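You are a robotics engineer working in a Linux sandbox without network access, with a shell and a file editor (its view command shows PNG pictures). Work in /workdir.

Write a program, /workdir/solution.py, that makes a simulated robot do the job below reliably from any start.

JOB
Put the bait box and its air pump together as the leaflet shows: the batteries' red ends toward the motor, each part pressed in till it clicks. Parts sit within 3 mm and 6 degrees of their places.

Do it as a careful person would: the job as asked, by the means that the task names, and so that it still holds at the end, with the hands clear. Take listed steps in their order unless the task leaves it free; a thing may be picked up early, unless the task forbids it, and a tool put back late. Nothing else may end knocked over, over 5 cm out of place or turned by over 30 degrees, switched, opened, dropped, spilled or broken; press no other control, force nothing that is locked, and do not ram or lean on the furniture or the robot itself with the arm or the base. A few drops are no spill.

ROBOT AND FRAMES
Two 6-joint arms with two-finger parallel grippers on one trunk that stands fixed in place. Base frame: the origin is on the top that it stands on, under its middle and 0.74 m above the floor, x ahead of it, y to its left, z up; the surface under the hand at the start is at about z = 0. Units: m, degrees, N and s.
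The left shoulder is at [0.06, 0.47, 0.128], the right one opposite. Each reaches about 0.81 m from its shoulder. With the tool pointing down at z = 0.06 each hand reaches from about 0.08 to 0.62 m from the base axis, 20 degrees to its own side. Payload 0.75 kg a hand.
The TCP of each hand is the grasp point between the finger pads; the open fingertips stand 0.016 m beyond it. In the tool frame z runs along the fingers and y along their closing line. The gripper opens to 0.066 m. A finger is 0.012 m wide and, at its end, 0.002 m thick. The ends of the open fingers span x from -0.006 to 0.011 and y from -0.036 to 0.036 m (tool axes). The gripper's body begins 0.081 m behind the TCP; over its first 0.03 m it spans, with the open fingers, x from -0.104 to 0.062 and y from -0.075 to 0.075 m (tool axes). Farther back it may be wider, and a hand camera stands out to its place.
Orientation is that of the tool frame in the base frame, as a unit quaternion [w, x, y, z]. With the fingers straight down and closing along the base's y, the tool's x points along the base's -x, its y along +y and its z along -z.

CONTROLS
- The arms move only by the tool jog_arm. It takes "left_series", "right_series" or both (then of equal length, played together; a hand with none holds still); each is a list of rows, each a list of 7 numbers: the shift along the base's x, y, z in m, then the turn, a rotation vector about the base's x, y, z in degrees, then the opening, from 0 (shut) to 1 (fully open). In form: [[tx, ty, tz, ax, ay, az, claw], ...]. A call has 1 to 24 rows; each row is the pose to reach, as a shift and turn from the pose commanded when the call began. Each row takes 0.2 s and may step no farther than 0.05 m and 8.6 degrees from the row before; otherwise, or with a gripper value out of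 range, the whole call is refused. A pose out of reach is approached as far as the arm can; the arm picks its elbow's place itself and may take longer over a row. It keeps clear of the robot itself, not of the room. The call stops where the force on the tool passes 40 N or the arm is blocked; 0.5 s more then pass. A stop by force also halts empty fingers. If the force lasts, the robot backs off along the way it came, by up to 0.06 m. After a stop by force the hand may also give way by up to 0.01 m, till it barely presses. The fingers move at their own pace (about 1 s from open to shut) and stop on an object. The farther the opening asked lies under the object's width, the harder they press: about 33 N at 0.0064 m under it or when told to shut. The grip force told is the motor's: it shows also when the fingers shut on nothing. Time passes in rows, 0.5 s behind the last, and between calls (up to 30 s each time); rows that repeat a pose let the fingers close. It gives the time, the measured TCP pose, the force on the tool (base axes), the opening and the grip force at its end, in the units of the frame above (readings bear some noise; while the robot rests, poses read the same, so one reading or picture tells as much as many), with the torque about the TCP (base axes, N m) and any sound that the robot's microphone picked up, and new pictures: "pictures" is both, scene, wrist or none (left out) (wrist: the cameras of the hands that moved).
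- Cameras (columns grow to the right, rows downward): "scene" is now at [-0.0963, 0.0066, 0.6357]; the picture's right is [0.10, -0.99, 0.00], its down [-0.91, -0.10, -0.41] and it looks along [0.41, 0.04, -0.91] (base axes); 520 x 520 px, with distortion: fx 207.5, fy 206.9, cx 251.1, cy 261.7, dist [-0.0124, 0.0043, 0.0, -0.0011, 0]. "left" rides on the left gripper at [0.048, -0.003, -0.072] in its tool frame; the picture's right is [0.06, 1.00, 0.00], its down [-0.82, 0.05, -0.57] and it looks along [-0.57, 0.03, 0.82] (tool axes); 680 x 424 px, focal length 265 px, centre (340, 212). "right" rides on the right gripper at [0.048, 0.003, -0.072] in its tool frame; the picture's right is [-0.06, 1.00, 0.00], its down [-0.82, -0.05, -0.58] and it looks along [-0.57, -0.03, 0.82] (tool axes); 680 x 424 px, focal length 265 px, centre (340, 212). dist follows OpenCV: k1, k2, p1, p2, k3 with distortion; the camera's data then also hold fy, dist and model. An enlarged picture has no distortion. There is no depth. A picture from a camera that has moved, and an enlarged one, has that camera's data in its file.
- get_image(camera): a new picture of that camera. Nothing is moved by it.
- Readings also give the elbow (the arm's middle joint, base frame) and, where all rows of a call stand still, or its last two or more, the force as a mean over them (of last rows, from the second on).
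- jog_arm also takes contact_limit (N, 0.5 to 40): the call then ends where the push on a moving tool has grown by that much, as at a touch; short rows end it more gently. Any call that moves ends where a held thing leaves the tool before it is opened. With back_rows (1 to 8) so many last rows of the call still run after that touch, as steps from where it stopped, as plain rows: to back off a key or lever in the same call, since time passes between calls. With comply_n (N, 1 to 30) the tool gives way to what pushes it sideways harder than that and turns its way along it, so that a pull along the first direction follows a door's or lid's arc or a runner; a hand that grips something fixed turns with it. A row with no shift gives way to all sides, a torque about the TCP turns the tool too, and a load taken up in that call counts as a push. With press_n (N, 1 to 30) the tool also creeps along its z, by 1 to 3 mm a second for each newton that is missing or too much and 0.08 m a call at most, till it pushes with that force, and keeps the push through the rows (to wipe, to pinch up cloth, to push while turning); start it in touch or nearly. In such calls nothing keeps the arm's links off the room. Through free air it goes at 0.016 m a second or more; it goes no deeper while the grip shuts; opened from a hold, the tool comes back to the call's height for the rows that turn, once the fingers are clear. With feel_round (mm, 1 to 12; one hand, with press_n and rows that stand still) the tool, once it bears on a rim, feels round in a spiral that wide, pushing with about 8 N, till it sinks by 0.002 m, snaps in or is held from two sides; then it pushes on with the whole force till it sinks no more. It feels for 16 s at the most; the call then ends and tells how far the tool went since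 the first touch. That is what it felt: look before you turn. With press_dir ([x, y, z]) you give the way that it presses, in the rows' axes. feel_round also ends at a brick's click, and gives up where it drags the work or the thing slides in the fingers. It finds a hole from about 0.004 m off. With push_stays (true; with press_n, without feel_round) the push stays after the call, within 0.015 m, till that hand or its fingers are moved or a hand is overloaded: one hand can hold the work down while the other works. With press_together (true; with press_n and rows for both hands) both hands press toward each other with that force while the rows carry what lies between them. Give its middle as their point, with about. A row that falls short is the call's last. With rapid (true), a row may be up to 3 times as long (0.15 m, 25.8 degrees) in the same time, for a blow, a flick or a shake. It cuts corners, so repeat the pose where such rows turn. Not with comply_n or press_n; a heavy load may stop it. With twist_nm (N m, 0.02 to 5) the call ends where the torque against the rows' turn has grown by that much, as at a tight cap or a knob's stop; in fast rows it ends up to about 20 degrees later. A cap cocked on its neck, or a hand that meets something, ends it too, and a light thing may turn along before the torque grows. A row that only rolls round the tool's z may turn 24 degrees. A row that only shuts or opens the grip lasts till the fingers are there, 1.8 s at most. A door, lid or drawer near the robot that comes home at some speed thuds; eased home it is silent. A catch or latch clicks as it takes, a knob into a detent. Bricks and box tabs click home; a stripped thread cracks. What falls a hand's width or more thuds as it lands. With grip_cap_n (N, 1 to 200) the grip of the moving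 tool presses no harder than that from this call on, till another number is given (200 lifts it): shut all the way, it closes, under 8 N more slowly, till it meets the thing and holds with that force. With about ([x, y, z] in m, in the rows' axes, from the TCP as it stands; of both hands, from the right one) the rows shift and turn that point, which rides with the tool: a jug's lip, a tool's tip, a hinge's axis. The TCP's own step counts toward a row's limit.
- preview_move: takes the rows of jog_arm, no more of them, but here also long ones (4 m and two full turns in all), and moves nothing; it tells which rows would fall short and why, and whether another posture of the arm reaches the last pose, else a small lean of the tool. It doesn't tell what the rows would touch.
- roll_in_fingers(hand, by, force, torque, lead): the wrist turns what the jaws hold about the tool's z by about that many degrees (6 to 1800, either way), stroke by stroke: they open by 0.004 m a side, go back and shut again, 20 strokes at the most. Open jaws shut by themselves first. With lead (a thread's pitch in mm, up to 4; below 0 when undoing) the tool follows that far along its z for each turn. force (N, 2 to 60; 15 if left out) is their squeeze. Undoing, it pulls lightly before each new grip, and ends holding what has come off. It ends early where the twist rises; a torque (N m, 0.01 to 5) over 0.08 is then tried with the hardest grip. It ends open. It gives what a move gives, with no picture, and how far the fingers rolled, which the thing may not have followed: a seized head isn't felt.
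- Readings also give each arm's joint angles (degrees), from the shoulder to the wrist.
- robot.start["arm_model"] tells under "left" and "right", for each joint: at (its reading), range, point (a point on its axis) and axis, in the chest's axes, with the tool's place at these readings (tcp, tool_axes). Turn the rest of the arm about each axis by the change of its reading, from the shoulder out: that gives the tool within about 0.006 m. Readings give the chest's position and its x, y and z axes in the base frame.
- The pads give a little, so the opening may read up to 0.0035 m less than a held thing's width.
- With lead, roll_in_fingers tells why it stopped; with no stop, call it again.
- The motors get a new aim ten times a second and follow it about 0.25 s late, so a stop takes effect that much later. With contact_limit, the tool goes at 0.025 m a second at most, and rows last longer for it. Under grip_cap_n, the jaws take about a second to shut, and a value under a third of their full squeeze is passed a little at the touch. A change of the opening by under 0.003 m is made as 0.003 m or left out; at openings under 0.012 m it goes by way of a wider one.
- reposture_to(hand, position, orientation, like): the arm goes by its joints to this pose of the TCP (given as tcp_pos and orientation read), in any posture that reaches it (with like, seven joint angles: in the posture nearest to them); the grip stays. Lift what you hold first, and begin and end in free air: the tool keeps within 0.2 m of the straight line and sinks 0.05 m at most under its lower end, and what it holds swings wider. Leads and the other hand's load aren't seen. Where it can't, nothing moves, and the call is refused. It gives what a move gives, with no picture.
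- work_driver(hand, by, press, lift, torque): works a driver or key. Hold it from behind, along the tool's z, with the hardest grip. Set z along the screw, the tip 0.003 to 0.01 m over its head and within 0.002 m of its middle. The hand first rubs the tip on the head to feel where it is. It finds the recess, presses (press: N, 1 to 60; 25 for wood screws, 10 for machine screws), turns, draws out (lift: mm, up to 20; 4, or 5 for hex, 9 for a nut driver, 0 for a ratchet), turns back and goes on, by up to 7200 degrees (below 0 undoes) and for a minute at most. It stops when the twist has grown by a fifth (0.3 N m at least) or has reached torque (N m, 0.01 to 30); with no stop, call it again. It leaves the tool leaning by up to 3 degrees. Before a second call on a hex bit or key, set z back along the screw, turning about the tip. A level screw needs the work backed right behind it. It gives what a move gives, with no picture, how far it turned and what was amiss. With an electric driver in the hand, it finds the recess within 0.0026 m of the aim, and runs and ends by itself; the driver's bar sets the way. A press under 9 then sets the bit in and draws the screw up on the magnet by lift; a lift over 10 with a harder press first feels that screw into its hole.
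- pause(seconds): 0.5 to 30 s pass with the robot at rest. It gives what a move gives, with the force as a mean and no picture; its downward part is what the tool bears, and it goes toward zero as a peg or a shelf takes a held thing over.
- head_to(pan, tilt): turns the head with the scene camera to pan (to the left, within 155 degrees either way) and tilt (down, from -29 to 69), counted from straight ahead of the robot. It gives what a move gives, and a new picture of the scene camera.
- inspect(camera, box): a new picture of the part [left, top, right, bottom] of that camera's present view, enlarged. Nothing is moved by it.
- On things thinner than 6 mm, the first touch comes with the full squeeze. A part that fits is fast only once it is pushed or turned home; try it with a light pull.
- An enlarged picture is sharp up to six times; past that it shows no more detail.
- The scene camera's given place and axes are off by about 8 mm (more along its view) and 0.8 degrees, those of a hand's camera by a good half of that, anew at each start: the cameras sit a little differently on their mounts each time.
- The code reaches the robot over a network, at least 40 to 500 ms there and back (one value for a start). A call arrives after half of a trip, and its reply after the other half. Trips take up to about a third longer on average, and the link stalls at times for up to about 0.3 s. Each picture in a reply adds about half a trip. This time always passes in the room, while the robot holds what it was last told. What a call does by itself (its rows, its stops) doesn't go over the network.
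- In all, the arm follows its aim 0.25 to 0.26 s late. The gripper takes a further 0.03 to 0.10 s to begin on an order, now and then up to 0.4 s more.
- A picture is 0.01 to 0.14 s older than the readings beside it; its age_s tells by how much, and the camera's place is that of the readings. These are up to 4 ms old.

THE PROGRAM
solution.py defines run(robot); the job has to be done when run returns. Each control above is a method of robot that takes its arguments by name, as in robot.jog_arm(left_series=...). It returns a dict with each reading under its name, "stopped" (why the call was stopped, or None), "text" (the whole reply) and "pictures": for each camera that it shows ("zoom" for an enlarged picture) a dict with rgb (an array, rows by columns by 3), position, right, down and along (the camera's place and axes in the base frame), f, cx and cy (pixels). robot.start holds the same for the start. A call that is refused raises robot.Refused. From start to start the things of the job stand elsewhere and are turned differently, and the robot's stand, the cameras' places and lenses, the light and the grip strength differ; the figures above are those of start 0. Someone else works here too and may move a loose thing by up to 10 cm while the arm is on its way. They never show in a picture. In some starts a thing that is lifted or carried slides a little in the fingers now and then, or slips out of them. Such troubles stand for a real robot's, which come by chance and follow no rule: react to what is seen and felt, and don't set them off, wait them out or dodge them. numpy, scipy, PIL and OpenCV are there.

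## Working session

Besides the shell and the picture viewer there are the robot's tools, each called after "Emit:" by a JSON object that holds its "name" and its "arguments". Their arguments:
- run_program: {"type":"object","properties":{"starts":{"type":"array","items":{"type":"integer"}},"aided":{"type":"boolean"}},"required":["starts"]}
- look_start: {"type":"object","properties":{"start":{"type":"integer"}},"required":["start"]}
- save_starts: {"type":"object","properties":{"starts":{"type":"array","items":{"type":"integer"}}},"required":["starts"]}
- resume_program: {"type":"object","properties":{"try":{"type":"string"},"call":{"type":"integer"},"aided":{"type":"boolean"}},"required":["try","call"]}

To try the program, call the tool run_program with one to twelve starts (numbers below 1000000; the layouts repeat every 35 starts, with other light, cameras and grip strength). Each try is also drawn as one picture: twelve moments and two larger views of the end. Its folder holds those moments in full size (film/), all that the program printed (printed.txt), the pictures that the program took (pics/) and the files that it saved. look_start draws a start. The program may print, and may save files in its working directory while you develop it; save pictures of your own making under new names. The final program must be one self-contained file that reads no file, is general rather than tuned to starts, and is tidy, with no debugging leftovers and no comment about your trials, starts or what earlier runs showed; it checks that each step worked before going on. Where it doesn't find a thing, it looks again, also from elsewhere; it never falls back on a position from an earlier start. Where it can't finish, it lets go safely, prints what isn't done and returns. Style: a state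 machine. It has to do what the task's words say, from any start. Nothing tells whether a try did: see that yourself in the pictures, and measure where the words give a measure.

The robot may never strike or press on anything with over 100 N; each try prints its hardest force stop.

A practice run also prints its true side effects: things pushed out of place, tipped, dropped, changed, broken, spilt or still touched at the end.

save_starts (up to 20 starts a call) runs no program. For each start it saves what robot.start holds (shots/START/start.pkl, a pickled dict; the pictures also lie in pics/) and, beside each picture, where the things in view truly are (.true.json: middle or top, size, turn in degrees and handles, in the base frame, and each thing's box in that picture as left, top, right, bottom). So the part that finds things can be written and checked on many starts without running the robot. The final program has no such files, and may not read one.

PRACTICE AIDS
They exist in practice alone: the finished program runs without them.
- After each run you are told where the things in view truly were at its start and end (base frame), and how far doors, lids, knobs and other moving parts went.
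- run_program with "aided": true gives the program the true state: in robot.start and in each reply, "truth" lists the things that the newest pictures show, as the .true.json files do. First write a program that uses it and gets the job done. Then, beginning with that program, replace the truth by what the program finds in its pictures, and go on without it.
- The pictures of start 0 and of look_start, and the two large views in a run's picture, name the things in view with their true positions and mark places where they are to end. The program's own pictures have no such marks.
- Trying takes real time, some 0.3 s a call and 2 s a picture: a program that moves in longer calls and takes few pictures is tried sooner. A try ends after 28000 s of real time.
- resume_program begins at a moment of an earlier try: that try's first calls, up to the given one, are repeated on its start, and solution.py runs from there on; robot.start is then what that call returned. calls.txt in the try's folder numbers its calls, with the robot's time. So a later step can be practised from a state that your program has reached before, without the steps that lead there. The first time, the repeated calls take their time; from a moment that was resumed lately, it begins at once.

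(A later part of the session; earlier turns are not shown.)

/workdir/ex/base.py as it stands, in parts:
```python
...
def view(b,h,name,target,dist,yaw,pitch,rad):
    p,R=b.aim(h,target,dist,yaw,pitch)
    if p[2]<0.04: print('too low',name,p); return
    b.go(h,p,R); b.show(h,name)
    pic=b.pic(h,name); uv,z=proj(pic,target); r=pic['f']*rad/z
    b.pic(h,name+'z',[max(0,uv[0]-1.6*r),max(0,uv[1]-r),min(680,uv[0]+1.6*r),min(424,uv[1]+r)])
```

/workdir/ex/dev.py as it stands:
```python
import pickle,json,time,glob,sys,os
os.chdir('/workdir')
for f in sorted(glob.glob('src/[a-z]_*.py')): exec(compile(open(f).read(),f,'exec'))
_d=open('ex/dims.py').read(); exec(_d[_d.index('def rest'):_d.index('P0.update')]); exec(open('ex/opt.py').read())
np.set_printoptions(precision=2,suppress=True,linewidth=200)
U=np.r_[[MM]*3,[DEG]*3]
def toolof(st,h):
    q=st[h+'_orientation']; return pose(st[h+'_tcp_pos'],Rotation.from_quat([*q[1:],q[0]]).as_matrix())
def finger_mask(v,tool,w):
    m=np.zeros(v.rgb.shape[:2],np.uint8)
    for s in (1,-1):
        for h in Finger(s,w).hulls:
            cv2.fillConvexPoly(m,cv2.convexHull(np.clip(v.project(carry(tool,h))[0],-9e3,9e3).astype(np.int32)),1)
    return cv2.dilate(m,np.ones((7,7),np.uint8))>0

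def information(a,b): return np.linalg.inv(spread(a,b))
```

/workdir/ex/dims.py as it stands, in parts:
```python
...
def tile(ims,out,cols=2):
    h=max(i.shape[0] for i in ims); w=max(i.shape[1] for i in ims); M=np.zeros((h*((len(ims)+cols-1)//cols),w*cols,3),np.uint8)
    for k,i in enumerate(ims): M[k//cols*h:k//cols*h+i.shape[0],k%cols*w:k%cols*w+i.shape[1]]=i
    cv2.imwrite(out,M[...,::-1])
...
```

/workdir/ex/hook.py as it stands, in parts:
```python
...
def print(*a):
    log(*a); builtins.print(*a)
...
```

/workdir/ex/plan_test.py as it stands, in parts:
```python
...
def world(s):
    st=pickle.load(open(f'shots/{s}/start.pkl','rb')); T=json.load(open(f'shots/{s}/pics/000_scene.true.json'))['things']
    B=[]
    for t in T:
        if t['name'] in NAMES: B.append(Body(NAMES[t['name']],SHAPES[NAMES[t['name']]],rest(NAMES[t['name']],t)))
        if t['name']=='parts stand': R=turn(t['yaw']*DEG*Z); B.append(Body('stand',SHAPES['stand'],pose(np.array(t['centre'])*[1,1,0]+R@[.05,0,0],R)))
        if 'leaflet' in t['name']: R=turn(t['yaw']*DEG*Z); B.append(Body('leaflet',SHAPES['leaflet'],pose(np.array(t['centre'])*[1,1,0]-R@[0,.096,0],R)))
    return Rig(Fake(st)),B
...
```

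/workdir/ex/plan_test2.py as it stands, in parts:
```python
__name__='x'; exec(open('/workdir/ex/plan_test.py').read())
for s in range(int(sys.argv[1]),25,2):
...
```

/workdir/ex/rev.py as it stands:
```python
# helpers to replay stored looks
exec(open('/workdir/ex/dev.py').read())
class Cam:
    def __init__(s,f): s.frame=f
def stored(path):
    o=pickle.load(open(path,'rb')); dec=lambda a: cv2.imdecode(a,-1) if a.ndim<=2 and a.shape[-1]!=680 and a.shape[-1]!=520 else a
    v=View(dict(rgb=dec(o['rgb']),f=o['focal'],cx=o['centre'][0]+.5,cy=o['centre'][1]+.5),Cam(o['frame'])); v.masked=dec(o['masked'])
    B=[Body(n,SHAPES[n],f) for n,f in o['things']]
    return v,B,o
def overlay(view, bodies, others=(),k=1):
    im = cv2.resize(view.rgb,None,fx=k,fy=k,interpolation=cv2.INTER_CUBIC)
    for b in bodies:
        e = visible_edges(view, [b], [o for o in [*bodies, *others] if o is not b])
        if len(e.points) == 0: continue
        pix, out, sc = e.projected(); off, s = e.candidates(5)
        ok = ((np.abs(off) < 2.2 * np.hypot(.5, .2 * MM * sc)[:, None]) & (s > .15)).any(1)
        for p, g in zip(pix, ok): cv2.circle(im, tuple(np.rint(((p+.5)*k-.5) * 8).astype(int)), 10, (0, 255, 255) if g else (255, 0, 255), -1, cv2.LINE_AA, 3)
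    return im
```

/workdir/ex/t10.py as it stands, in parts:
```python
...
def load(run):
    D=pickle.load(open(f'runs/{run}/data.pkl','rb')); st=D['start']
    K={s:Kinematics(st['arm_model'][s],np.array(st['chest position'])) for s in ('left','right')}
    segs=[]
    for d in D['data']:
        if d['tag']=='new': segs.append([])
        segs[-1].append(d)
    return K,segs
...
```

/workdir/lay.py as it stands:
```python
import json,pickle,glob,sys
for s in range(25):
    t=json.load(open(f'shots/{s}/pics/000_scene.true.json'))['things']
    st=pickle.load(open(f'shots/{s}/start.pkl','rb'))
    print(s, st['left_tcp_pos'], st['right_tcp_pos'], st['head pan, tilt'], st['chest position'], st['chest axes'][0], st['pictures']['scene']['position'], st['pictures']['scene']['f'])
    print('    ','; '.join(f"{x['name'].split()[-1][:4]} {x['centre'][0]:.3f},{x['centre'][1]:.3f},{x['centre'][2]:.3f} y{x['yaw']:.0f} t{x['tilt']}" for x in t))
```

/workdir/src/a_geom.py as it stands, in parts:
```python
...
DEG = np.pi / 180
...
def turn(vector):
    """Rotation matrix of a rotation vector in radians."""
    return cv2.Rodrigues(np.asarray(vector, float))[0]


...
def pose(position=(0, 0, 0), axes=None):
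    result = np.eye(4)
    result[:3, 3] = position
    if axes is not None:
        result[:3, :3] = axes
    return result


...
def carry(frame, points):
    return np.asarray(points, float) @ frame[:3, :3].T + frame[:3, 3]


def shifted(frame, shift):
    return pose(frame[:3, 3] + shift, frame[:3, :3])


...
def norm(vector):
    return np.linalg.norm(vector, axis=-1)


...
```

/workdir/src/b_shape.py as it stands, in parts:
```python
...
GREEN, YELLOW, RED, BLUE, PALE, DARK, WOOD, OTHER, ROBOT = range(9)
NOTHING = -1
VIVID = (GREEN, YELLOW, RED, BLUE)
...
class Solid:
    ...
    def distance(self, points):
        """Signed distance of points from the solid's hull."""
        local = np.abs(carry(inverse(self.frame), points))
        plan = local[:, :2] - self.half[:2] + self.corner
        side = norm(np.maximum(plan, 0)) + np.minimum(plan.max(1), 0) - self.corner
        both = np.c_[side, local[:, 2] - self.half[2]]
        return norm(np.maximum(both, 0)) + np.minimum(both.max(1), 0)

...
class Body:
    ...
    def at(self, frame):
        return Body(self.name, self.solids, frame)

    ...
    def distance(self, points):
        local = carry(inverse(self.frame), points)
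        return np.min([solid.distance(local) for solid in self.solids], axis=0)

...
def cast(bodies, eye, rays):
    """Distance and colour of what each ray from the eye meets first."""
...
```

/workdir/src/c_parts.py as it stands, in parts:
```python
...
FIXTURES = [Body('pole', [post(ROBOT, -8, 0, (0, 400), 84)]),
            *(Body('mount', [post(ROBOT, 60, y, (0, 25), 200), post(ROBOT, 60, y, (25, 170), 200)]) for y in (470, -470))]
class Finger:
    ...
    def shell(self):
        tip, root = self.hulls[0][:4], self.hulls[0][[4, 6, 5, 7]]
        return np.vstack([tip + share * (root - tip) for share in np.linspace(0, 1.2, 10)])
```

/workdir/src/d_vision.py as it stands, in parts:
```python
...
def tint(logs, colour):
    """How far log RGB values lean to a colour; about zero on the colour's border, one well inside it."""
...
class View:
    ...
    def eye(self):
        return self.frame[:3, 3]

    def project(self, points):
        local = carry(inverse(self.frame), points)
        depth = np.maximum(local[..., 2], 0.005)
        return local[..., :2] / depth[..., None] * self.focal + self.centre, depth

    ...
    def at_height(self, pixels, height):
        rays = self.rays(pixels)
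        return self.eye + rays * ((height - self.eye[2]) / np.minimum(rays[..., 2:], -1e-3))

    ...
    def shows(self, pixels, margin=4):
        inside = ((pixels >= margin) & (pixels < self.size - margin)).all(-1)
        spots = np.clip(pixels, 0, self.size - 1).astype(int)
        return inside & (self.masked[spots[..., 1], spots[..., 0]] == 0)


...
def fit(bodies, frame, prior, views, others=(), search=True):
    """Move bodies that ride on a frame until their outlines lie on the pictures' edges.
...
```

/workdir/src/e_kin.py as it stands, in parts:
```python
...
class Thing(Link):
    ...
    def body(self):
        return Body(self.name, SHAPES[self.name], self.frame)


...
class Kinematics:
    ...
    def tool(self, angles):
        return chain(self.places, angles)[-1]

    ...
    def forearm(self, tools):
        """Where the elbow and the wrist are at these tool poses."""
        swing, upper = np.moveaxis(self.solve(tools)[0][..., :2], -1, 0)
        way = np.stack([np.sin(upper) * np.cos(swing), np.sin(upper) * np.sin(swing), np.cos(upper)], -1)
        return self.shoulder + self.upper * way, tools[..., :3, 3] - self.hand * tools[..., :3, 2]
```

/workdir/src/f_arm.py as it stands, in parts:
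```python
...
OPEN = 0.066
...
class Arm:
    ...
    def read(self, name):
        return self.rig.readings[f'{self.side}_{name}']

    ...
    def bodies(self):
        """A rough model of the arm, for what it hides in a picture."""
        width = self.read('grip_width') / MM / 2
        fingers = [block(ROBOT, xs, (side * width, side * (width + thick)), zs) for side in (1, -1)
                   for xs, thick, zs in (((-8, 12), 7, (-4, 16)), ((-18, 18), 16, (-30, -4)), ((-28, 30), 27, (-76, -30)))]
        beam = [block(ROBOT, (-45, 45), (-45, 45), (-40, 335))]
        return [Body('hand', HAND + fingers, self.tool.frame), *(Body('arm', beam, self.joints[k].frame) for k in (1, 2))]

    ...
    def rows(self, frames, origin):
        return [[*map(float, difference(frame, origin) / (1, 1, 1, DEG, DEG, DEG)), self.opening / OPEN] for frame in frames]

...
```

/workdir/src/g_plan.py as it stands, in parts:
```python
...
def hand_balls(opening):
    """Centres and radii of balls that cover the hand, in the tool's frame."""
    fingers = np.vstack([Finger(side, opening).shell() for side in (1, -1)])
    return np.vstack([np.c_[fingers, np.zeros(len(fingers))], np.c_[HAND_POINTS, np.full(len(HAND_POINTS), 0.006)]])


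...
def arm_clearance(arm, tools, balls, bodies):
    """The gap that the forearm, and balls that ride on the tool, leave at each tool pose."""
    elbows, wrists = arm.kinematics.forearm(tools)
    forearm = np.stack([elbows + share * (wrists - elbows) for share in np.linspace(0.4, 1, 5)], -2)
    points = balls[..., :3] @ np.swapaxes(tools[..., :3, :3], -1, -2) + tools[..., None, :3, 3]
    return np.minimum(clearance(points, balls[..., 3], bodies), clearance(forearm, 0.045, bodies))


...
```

```bash
cd /workdir && cat > ex/t14.py <<'EOF'
__name__='x'; exec(open('/workdir/ex/plan_test.py').read())
import re,collections
rig,B=world(0); arm=rig.arms[1]; rows=[]; cnt=collections.Counter()
for f in glob.glob('runs/015_start*/probe.pkl'):
    for F,n,text,post in pickle.load(open(f,'rb')):
        key=re.sub(r'[\d.]+','#',text)[:110]; cnt[key]+=1
        m=re.search(r'row (\d+): ([^;]*); short by ([\d.]+) m and ([\d.]+)',text)
        k=int(m[1])-1 if m else n-1
        T=arm.kinematics.tool(post[k]); el,wr=arm.kinematics.forearm(T)
        pts=carry(T,hand_balls(OPEN)[:,:3])
        rows.append((m is not None,k-n+1,m[2] if m else '',float(m[3]) if m else 0,T,post[k],wr,el,pts))
for k,v in cnt.most_common(8): print(v,k)
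def gaps(r):
    pts=r[8]; sh=np.array([.06,-.47]); 
    fore=np.array([r[7]+s*(r[6]-r[7]) for s in np.linspace(0,1,8)])
    return [pts[:,2].min(), (norm(pts[:,:2]-sh)).min(), norm(pts[:,:2]-[-.008,0]).min(), norm(fore[:,:2]-[-.008,0]).min(), pts[:,0].min()]
bad=[r for r in rows if r[0]]; print(len(bad),len(rows))
for r in bad[:45]: print(r[1],r[2][14:30],r[3],r[4][:3,3],r[4][:3,2],'w',r[6],(r[5]/DEG).round().astype(int),np.round(gaps(r),3)*1000)
good=np.array([gaps(r) for r in rows if not r[0]]); print(np.percentile(good,[0,2,10],axis=0)*1000)
EOF
python3 ex/t14.py
```

```text
509 every row is in reach
58 right hand would fall short: row # (row #: the arm would meet the robot's body; short by # m and # degrees; no
28 right hand would fall short: row #, #, # (row #: joint # at its end (# is at the shoulder); short by # m and #
17 right hand would fall short: row #, # (row #: joint # at its end (# is at the shoulder); short by # m and # de
15 right hand would fall short: row #, #, #, #, #, # (row #: joint # at its end (# is at the shoulder); short by 
15 right hand would fall short: row #, # (row #: the arm would meet the robot's body; short by # m and # degrees;
14 right hand would fall short: row #, #, #, #, # (row #: joint # at its end (# is at the shoulder); short by # m
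12 right hand would fall short: row #, #, #, # (row #: joint # at its end (# is at the shoulder); short by # m an
211 720
-1  end (1 is at th 0.004 [ 0.32 -0.05  0.11] [-0.39 -0.06 -0.92] w [ 0.4  -0.04  0.29] [  52   54   39   16  104 -131] [ 92. 440. 265. 345. 255.]
-6  end (1 is at th 0.006 [ 0.16 -0.26  0.13] [ 0.48  0.3  -0.82] w [ 0.06 -0.32  0.3 ] [ 89 -25 136 -36  54 -76] [108. 111. 235. 328.   2.]
-2  end (1 is at th 0.004 [ 0.2  -0.28  0.14] [-0.36 -0.06 -0.93] w [ 0.28 -0.27  0.32] [  43    3  109   11   86 -140] [116. 188. 292. 390. 135.]
-2 meet the robot's 0.024 [ 0.09 -0.05  0.12] [ 0.36  0.06 -0.93] w [ 0.02 -0.06  0.3 ] [ 96  25  85 -23  70 -76] [100. 337.  29.  68. -55.]
-6  end (1 is at th 0.009 [ 0.16 -0.13  0.21] [ 0.58  0.27 -0.77] w [ 0.05 -0.19  0.36] [ 93  -2 105 -40  65 -80] [189. 235. 120. 196.  -2.]
-6  end (1 is at th 0.006 [ 0.2  -0.23  0.17] [ 0.29  0.2  -0.94] w [ 0.14 -0.27  0.35] [  68  -13  117  -13   59 -108] [144. 174. 230. 305.  60.]
0 meet the robot's 0.062 [ 0.25 -0.33  0.04] [ 0.36  0.49 -0.8 ] w [ 0.18 -0.43  0.2 ] [ 18 -13 153  70  22  82] [ 23.  76. 359. 468. 132.]
-5  end (1 is at th 0.006 [ 0.14 -0.22  0.15] [ 0.31  0.21 -0.93] w [ 0.08 -0.26  0.33] [ 85 -14 122 -19  59 -97] [127. 159. 187. 274.  -1.]
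-4 meet the robot's 0.006 [ 0.05 -0.07  0.28] [ 0.63 -0.23 -0.74] w [-0.07 -0.02  0.43] [106  34  48 -38 120 121] [ 258.  350.    5.   68. -116.]
0 meet the robot's 0.063 [ 0.14 -0.35  0.04] [-0.16  0.38 -0.91] w [ 0.17 -0.43  0.22] [ 21 -22 151  30  56  71] [ 27.  46. 350. 463.  73.]
-4  end (1 is at th 0.005 [ 0.3  -0.12  0.14] [ 0.27  0.19 -0.94] w [ 0.24 -0.16  0.33] [  60   15   94  -10   53 -127] [117. 306. 218. 297. 159.]
0 meet the robot's 0.019 [ 0.06 -0.04  0.03] [-0.24  0.41 -0.88] w [ 0.1  -0.12  0.2 ] [ 83  25 107  37  29 113] [ 13. 290.  48. 165.  -3.]
-2  end (1 is at th 0.005 [ 0.08 -0.37  0.13] [-0.25 -0.05 -0.97] w [ 0.13 -0.36  0.32] [  58  -32  135   11   88 -127] [110.  35. 304. 385.  -2.]
0 meet the robot's 0.054 [ 0.07 -0.35  0.02] [-0.18 -0.24 -0.96] w [ 0.1  -0.3   0.21] [ 76  -5 143   8  57  18] [  1.  83. 265. 321.   5.]
-5  end (1 is at th 0.004 [ 0.19 -0.23  0.17] [ 0.29  0.18 -0.94] w [ 0.13 -0.27  0.35] [  71  -15  118  -14   61 -108] [146. 165. 226. 302.  49.]
0 meet the robot's 0.03 [ 0.09 -0.01  0.04] [ 0.28 -0.31 -0.91] w [0.04 0.05 0.22] [ 92  51  58 -15  91 -37] [ 27. 416.  11.  49. -23.]
-1 meet the robot's 0.021 [ 0.11 -0.02  0.11] [ 0.43 -0.15 -0.89] w [0.03 0.01 0.29] [ 94  39  66 -24  87 -60] [ 96. 384.   2.  35. -41.]
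0 meet the robot's 0.017 [ 0.14 -0.38  0.05] [-0.19 -0.7  -0.69] w [ 0.18 -0.24  0.19] [ 63  14 127  -9  84  -8] [ 34.  97. 258. 303.  80.]
0 meet the robot's 0.051 [ 0.13 -0.4   0.07] [-0.4   0.41 -0.82] w [ 0.21 -0.48  0.24] [ -4 -15 144  23  80  32] [ 58.  34. 394. 465.  94.]
-1 meet the robot's 0.008 [ 0.06 -0.33  0.1 ] [ 0.48  0.   -0.88] w [-0.03 -0.33  0.27] [124 -18 138 -24  78 -46] [ 80.  64. 256. 333. -92.]
-6  end (1 is at th 0.006 [ 0.14 -0.25  0.14] [-0.22 -0.16 -0.96] w [ 0.18 -0.21  0.33] [  64    1  109    7   84 -120] [115. 181. 212. 286.  55.]
-1  end (1 is at th 0.006 [ 0.16 -0.15  0.09] [ 0.59  0.08 -0.81] w [ 0.04 -0.17  0.25] [ 94  12 115 -43  59 -66] [ 73. 234. 113. 174. -10.]
-2  end (1 is at th 0.004 [ 0.15 -0.33  0.12] [-0.28 -0.08 -0.96] w [ 0.21 -0.32  0.31] [  46  -12  124    8   82 -143] [102. 113. 296. 383.  74.]
-3  end (1 is at th 0.006 [ 0.08 -0.07  0.21] [-0.1  -0.01 -0.99] w [ 0.1  -0.07  0.41] [ 85  19  72   6  90 -97] [194. 323.  52. 126. -19.]
0  end (1 is at th 0.015 [ 0.22 -0.24  0.03] [ 0.27  0.01 -0.96] w [ 0.16 -0.25  0.22] [  65    6  128  -21   41 -102] [ 16. 184. 242. 300.  79.]
-8 meet the robot's 0.003 [ 0.1  -0.42  0.17] [ 0.38 -0.46 -0.8 ] w [ 0.02 -0.33  0.33] [105 -28 131 -15 111 -14] [154.  22. 272. 329. -23.]
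-4  end (1 is at th 0.006 [ 0.1  -0.14  0.16] [ 0.44  0.11 -0.89] w [ 0.02 -0.17  0.34] [ 98   4 104 -28  71 -73] [143. 240.  90. 167. -50.]
0 meet the robot's 0.07 [ 0.03 -0.37  0.03] [-0.04  0.03 -1.  ] w [ 0.04 -0.37  0.23] [100 -30 153   3  55 135] [ 15.  46. 301. 377. -28.]
0 meet the robot's 0.041 [ 0.05 -0.01  0.02] [-0.49 -0.16 -0.86] w [0.15 0.02 0.19] [80 49 67 27 80 53] [  8. 396.  33. 148.  23.]
-1 meet the robot's 0.005 [ 0.1  -0.37  0.1 ] [-0.58  0.27 -0.76] w [ 0.21 -0.42  0.25] [  18  -17  141   26   87 -141] [ 79.  39. 341. 468.  64.]
0 meet the robot's 0.071 [ 0.11 -0.37  0.03] [ 0.17 -0.38 -0.91] w [ 0.07 -0.29  0.22] [ 87  -5 142 -12  66 -21] [ 19.  76. 232. 301.   9.]
-2  end (1 is at th 0.011 [ 0.06 -0.16  0.12] [ 0.37  0.08 -0.92] w [-0.02 -0.18  0.31] [105   5 109 -24  69 -71] [106. 225.  98. 180. -93.]
0 meet the robot's 0.029 [ 0.16 -0.4   0.07] [ 0.1  -0.02 -0.99] w [ 0.14 -0.39  0.27] [  44  -33  146   -5   64 -120] [ 52.  48. 353. 421.  39.]
0 meet the robot's 0.068 [ 0.15 -0.38  0.03] [ 0.2  -0.12 -0.97] w [ 0.11 -0.35  0.23] [ 67 -21 149 -17  54 -72] [ 16.  49. 296. 373.  24.]
-5  end (1 is at th 0.008 [ 0.21 -0.18  0.14] [ 0.47  0.26 -0.85] w [ 0.12 -0.23  0.31] [ 77  -5 119 -32  48 -89] [123. 207. 193. 262.  54.]
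-3  end (1 is at th 0.004 [ 0.22 -0.31  0.14] [ 0.56  0.18 -0.81] w [ 0.1  -0.34  0.31] [ 71 -30 137 -36  55 -96] [126.  95. 287. 360.  53.]
0 meet the robot's 0.065 [ 0.07 -0.33  0.03] [ 0.    0.3  -0.95] w [ 0.07 -0.39  0.22] [ 80 -37 157   4  43 -13] [ 16.  41. 266. 403.  -1.]
-2  end (1 is at th 0.004 [ 0.26 -0.34  0.11] [ 0.12  0.02 -0.99] w [ 0.23 -0.35  0.3 ] [  36  -11  126   -3   59 -144] [ 89. 129. 353. 421. 138.]
-1 meet the robot's 0.005 [ 0.05 -0.04  0.12] [ 0.23  0.09 -0.97] w [ 0.01 -0.06  0.32] [ 97  25  82 -15  70  79] [106. 344.   4.  58. -37.]
-1  end (1 is at th 0.004 [ 0.11 -0.2   0.11] [-0.48 -0.06 -0.87] w [ 0.2  -0.19  0.28] [  62   10  110   24   79 -130] [ 86. 207. 180. 287.  55.]
-1  end (1 is at th 0.004 [ 0.1  -0.29  0.14] [ 0.59  0.06 -0.81] w [-0.01 -0.3   0.3 ] [113 -17 131 -35  81 -59] [124. 100. 223. 301. -60.]
-2  end (1 is at th 0.01 [ 0.22 -0.04  0.11] [-0.04 -0.01 -1.  ] w [ 0.23 -0.04  0.31] [  68   34   71    2   76 -115] [ 91. 380. 131. 237. 120.]
0 meet the robot's 0.041 [ 0.08 -0.36  0.04] [-0.21 -0.47 -0.85] w [ 0.13 -0.27  0.21] [ 72   3 136   3  72   4] [ 23.  87. 250. 300.  22.]
-6  end (1 is at th 0.007 [ 0.23 -0.12  0.16] [-0.04 -0.03 -1.  ] w [ 0.24 -0.11  0.36] [  64   20   82    1   81 -118] [140. 316. 167. 270. 127.]
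0 meet the robot's 0.065 [ 0.06 -0.33  0.04] [ 0.05 -0.02 -1.  ] w [ 0.05 -0.33  0.24] [ 95 -19 145  -3  55 -57] [ 22.  62. 264. 333. -52.]
[[  -0.09   57.87   21.78   40.22 -129.37]
 [   1.3    78.79   38.77   97.44  -92.84]
 [   7.83  123.27   75.32  148.25  -11.1 ]]
```

```bash
cd /workdir && cat > ex/t15.py <<'EOF'
__name__='x'; exec(open('/workdir/ex/plan_test.py').read())
import re,collections
rig,B=world(0); arm=rig.arms[1]; k=0; cnt=collections.Counter(); okspin=[]
for f in sorted(glob.glob('runs/015_start*/probe.pkl')):
    for F,n,text,post in pickle.load(open(f,'rb')):
        if 'at its end' in text:
            cnt[re.search(r'joint \d',text)[0],f[9:17]]+=1; k+=1
            if k%30==1: print(f,n,text,'\n',(np.array(post)/DEG).round().astype(int)[::3])
        elif 'every' in text: okspin.append(post[-1][5]/DEG)
print(cnt); print(np.percentile(okspin,[0,2,10,50,90,100]))
EOF
python3 ex/t15.py; grep -c . runs/013_start15/log.txt; tail -22 runs/013_start15/log.txt | head -8 | cut -c1-400
```

```text
runs/015_start0/probe.pkl 24 right hand would fall short: row 18, 19, 20, 21, 22, 23, 24 (row 18: joint 6 at its end (1 is at the shoulder); short by 0.006 m and 73.0 degrees; another posture of the arm reaches the last pose) 
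 [[   2  -10   91    1   99   -5]
 [  11   -9   94    2   97  -21]
 [  22   -7   97    3   94  -42]
 [  33   -5  100    4   92  -62]
 [  44   -3  104    5   89  -83]
 [  55   -1  107    6   86 -103]
 [  67    1  110    7   83 -124]
 [  78    3  113    9   81 -144]]
runs/015_start2/probe.pkl 24 right hand would fall short: row 20, 21, 22, 23, 24 (row 20: joint 6 at its end (1 is at the shoulder); short by 0.011 m and 91.0 degrees; no clear posture reaches the last pose from here) 
 [[  4 -10  91  -1  99  -2]
 [ 18  -8  92  -6  97 -12]
 [ 36  -6  93 -12  94 -23]
 [ 54  -4  95 -18  91 -35]
 [ 72  -2  96 -24  88 -47]
 [ 90   0  98 -30  85 -58]
 [105   1  99 -35  83 -68]
 [116  10 100 -39  74 -75]]
runs/015_start6/probe.pkl 24 right hand would fall short: row 19, 20, 21, 22, 23, 24 (row 19: joint 6 at its end (1 is at the shoulder); short by 0.008 m and 62.0 degrees; another posture of the arm reaches the last pose) 
 [[   2  -11   91    0   98   -3]
 [  15  -10   95   -6   90  -17]
 [  27   -9  100  -11   82  -32]
 [  39   -8  105  -16   73  -46]
 [  52   -7  109  -21   65  -60]
 [  64   -6  114  -27   57  -75]
 [  77   -5  119  -32   48  -89]
 [  89   -5  123  -37   40 -103]]
runs/015_start8/probe.pkl 24 right hand would fall short: row 19, 20, 21, 22, 23, 24 (row 19: joint 6 at its end (1 is at the shoulder); short by 0.007 m and 53.0 degrees; another posture of the arm reaches the last pose) 
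 [[   1  -10   90    1   99   -5]
 [   9   -5   88    0   95  -22]
 [  18    1   86    0   90  -44]
 [  27    7   84   -1   84  -66]
 [  34   12   83   -2   80  -84]
 [  44   18   81   -2   75 -106]
 [  53   24   79   -3   69 -128]
 [  60   29   78   -3   65 -146]]
Counter({('joint 6', 'start8/p'): 14, ('joint 6', 'start9/p'): 13, ('joint 6', 'start3/p'): 11, ('joint 6', 'start7/p'): 10, ('joint 6', 'start11/'): 9, ('joint 6', 'start2/p'): 9, ('joint 6', 'start6/p'): 9, ('joint 6', 'start0/p'): 7, ('joint 6', 'start1/p'): 6, ('joint 6', 'start10/'): 6, ('joint 6', 'start4/p'): 6, ('joint 6', 'start5/p'): 6})
[-159.55 -147.29 -114.33   15.43  138.34  160.82]
81
Traceback (most recent call last):
  File "solution.py", line 1322, in run
    use(tr.arm); take(cell, thing, tr)
                 ~~~~^^^^^^^^^^^^^^^^^
  File "solution.py", line 1256, in take
    arm.settle(thing.frame @ hold.frame, sideways=1 * MM, upright=1.5 * MM, angle=1 * DEG)
    ~~~~~~~~~~^^^^^^^^^^^^^^^^^^^^^^^^^^^^^^^^^^^^^^^^^^^^^^^^^^^^^^^^^^^^^^^^^^^^^^^^^^^^
  File "solution.py", line 1219, in settle
```

```bash
cd /workdir && grep "out of reach" runs/013_start15/log.txt | cut -c1-300; cat > ex/t15.py <<'EOF'
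__name__='x'; exec(open('/workdir/ex/plan_test.py').read())
import re,collections
rig,B=world(0); arm=rig.arms[1]; R=[]
for f in sorted(glob.glob('runs/015_start*/probe.pkl')):
    for F,n,text,post in pickle.load(open(f,'rb')):
        if 'at its end' in text: continue
        m=re.search(r'row (\d+): ([^;]*); short by ([\d.]+) m and ([\d.]+)',text)
        k=int(m[1])-1 if m else n-1
        T=arm.kinematics.tool(post[k]); g=[arm_clearance(arm,T[None],hand_balls(OPEN)+[0,0,0,0],[b])[0] for b in FIXTURES]
        pts=carry(T,hand_balls(OPEN)[:,:3]); el,wr=arm.kinematics.forearm(T)
        g=[min(b.distance(pts).min(), b.distance(np.array([el+s*(wr-el) for s in np.linspace(.4,1,5)])).min()-.045) for b in FIXTURES]
        R.append((float(m[3]) if m else 0,g[0],g[2],T,post[k]))
print('bad near pole',[(int(r[0]*1e3),int(r[1]*1e3)) for r in R if r[0] and r[1]<r[2]])
print('good near pole',sorted(int(r[1]*1e3) for r in R if not r[0] and r[1]<.03))
print('bad near mount',[(int(r[0]*1e3),int(r[2]*1e3)) for r in R if r[0] and r[1]>r[2]])
print('good near mount',sorted(int(r[2]*1e3) for r in R if not r[0] and r[2]<.04))
for r in R:
    if r[0] and min(r[1],r[2])>0.012: print(r[:3],r[3][:3,3],r[3][:3,2],r[3][:3,0],(r[4]/DEG).round())
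EOF
python3 ex/t15.py
```

```text
  call 77 t125 {} stopped: None {'right hand out of reach, approached as far as the arm can': "row 1 (row 1: the arm would meet the robot's body; short by 0.006 m and 0.0 degrees)"} F [-2.1, 0.6, 3.8] w 0.062
bad near pole [(21, -51), (41, -8), (6, -37), (70, -38), (30, -37), (44, -37), (24, -18), (6, -37), (19, 5), (30, -38), (8, -35), (13, 3), (40, -69), (15, -29), (38, -23), (6, -13), (48, 15), (7, -17), (6, -22), (14, 0), (62, -41), (36, 30), (5, -35), (5, -38), (78, -35), (6, -33), (47, -32), (27, -11), (58, -39), (24, -14), (13, -5), (24, -12)]
good near pole [-47, -25, -18, -15, -15, -9, -8, -7, -6, -6, -6, -6, -5, -5, -3, -3, -2, -2, -1, 0, 1, 1, 2, 2, 2, 3, 3, 4, 8, 8, 9, 10, 11, 14, 14, 14, 16, 19, 20, 22, 22, 26, 26, 26, 26, 27, 28, 28, 29]
bad near mount [(17, -3), (51, -55), (8, -21), (3, -16), (70, -53), (5, -44), (71, -23), (29, -44), (17, -50), (9, -27), (49, -47), (5, -42), (17, -43), (58, -27), (10, -7), (62, -23), (63, -51), (54, -17), (3, -43), (49, -2), (59, -21), (4, -35), (10, -41), (13, -49), (70, -50), (69, -64), (25, 0), (4, 2), (12, -1), (20, -52), (50, -47), (51, -7), (17, -51), (11, 1), (4, -37), (3, -46), (16, 13), (26, -54), (32, -4), (8, -39), (41, -3), (25, -21), (56, -51), (16, -62), (15, -39), (68, -50), (65, -50), (41, -12), (65, -37), (5, 5), (3, -39), (14, -29), (52, -50), (59, -18), (4, -27), (5, -21), (40, -21), (13, -15), (6, -40), (23, -4), (69, -36), (5, -30), (16, -13), (11, -13), (61, -9), (55, -58), (73, -21), (12, -7), (66, -18), (72, -62), (45, -47), (21, -33), (7, -47)]
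good near mount [-33, -29, -20, -19, -19, -17, -14, -14, -12, -10, -9, -9, -7, -7, -4, -4, -2, -1, -1, 0, 0, 0, 1, 2, 3, 4, 4, 5, 5, 6, 7, 7, 7, 8, 10, 10, 11, 11, 13, 14, 14, 17, 17, 18, 20, 21, 22, 22, 22, 23, 24, 25, 25, 27, 27, 27, 27, 27, 27, 28, 29, 29, 29, 30, 30, 30, 31, 31, 32, 32, 32, 33, 33, 33, 34, 35, 35, 36, 36, 36, 37, 38, 38, 38, 39, 39]
(0.048, np.float64(0.015938689951342858), np.float64(0.1807017791694287)) [-0.01 -0.12  0.12] [ 0.73  0.03 -0.69] [ 0.69 -0.01  0.73] [121.  28.  91. -39.  89. -48.]
(0.016, np.float64(0.32184457889135065), np.float64(0.013390108886265045)) [ 0.22 -0.32  0.03] [-0.16  0.73 -0.66] [-0.14  0.65  0.75] [  1.   9. 143.  59.  59.  33.]
(0.036, np.float64(0.030281952982144235), np.float64(0.15357518740360368)) [ 0.03 -0.14  0.1 ] [ 0.66  0.07 -0.74] [0.74 0.05 0.67] [117.  19. 104. -40.  78. -51.]
```

```bash
cd /workdir && cat > src/h_find.py <<'EOF'


# ---------------------------------------------------------------- finding things by colour and shape

WORK_AREA = np.array([[-0.04, -0.55], [0.74, 0.62]])
STRIDE = 2


def bulk(body):
    return max(body.solids, key=lambda solid: solid.half.prod())


def pixel_grid(first, last):
    return np.stack(np.meshgrid(np.arange(first[0], last[0]), np.arange(first[1], last[1])), -1) * STRIDE


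def colour_maps(view, bodies, others):
    """For each colour of the bodies: 1 where it shows, -1 where it doesn't, 0 where other things rule that out."""
    key = bulk(bodies[0]).colour
    top = bodies[0].shell()[:, 2].max()
    pixels = pixel_grid((0, 0), view.size // STRIDE)
    rays = view.rays(pixels).reshape(-1, 3)
    depth, colour = cast([*others, *view.robot], view.eye, rays)
    alike = [key, ROBOT] if key in VIVID else [PALE, DARK, ROBOT]
    taken = np.isin(colour, alike) | ((colour != NOTHING) & (view.eye[2] + np.minimum(depth, 9) * rays[:, 2] > top))
    free = view.shows(pixels) & (cv2.dilate(taken.reshape(pixels.shape[:2]).astype(np.uint8), np.ones((3, 3))) == 0)
    colours = {key} | {solid.colour for body in bodies for solid in body.solids if solid.colour in VIVID}
    logs = view.logs[pixels[..., 1], pixels[..., 0]]
    return {colour: (np.sign(tint(logs, colour)) * free).astype(np.float32) for colour in colours}


def patches(view, shown, centre, least):
    """The middles and the bounds of the patches of a colour over the work area that are large enough."""
    spots = view.at_height(pixel_grid((0, 0), view.size // STRIDE), min(centre[2], 0.03))[..., :2]
    shown = shown & ((spots > WORK_AREA[0]) & (spots < WORK_AREA[1])).all(-1)
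    closed = cv2.morphologyEx(shown.astype(np.uint8), cv2.MORPH_CLOSE, np.ones((3, 3)))
    _, _, stats, middles = cv2.connectedComponentsWithStats(closed)
    areas = stats[:, 4] * (STRIDE * view.project(view.at_height(middles * STRIDE, centre[2]))[1] / view.focal) ** 2
    return [(middles[k], stats[k, :2], stats[k, :2] + stats[k, 2:4])
            for k in np.argsort(-areas[1:])[:5] + 1 if areas[k] > least and stats[k, 4] > 12]


def slide(view, bodies, maps, bounds):
    """Draw the bodies and slide the drawing over a patch; gives the best score and the shift in pixels."""
    outline = view.project(np.vstack([body.shell(1) for body in bodies]))[0] / STRIDE
    first, last = np.floor(outline.min(0)).astype(int) - 4, np.ceil(outline.max(0)).astype(int) + 5
    size = last - first
    if size.max() > 420:
        return -1, np.zeros(2)
    drawn = cast(bodies, view.eye, view.rays(pixel_grid(first, last)).reshape(-1, 3))[1].reshape(size[::-1])
    key = bulk(bodies[0]).colour
    ring = cv2.dilate((drawn == key).astype(np.uint8), np.ones((7, 7))) - (drawn == key)
    corner, end = bounds[0] - size, bounds[1] + size
    scores = 0
    for colour, shown in maps.items():
        weights = (drawn == colour) / (np.isin(drawn, list(maps)).sum() + 1) - (colour == key) * ring / (ring.sum() + 1)
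        part = cv2.warpAffine(shown, np.c_[np.eye(2), -corner], tuple(map(int, end - corner)))
        scores = scores + cv2.matchTemplate(part, weights.astype(np.float32), cv2.TM_CCORR) / 2
    _, score, _, place = cv2.minMaxLoc(scores)
    return score, (corner + place - first) * STRIDE


def sightings(view, bodies, rests, others):
    """Likely poses of a group of bodies, given in the frame of the first, with their scores."""
    main, result = bulk(bodies[0]), []
    maps = colour_maps(view, [body.at(rests[0] @ body.frame) for body in bodies], others)
    least = 0.8 * np.sort(main.half)[1:].prod()
    for middle, *bounds in patches(view, maps[main.colour] > 0, carry(rests[0], main.frame[:3, 3]), least):
        for rest, yaw in itertools.product(rests, range(0, 360, 15)):
            frame, pixel = pose(axes=turn(yaw * DEG * Z)) @ rest, middle * STRIDE
            for passing in (0.1, 0.2, 0.3):
                centre = carry(frame, main.frame[:3, 3])
                frame = shifted(frame, view.at_height(pixel, centre[2]) - centre)
                score, shift = slide(view, [body.at(frame @ body.frame) for body in bodies], maps, bounds)
                pixel = pixel + shift
                if score < passing or norm(shift) <= STRIDE:
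                    break
            result.append((score, frame))
    return sorted(result, key=lambda sighting: -sighting[0])


def find(view, bodies, rests, others, doubt, share=0.7):
    """The pose at which a group of bodies rests in a view, or None."""
    best, merit = None, 0
    ranked = sightings(view, bodies, rests, others)
    for score, frame in ranked[:6]:
        if score > max(0.6 * share, ranked[0][0] - 0.15):
            first, *riders = [body.at(frame @ body.frame) for body in bodies]
            result = fit([first], frame, np.linalg.inv(doubt), [view], others + riders)
            if result.share > share and result.length > 0.08 and result.share + score > merit:
                best, merit = result.frame, result.share + score
    return best
EOF
cat > ex/t16.py <<'EOF'
exec(open('/workdir/ex/rev.py').read())
def unpack(r): r=dict(r); r['pictures']={k:{**p,'rgb':cv2.imdecode(p['rgb'],-1)} for k,p in r['pictures'].items()}; return r
s=int(sys.argv[1]); st,tape=pickle.load(open(f'runs/015_start{s}/tape.pkl','rb'))
ims=[unpack(r)['pictures'] for c,r in tape]
tile([list(p.values())[0]['rgb'] for p in ims[1:]],'v/a.png',3)
EOF
python3 ex/t16.py 4; python3 -c "
from PIL import Image; i=Image.open('/workdir/v/a.png'); i.resize((i.width*2//3,i.height*2//3)).save('/workdir/v/a.png')"; python3 lay.py | grep -o "batt [^;]*0.0[0-9][0-9] y[^;]*" | grep -v ",0.013 y"
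```

```text
batt 0.331,-0.257,0.017 y104 t10
```

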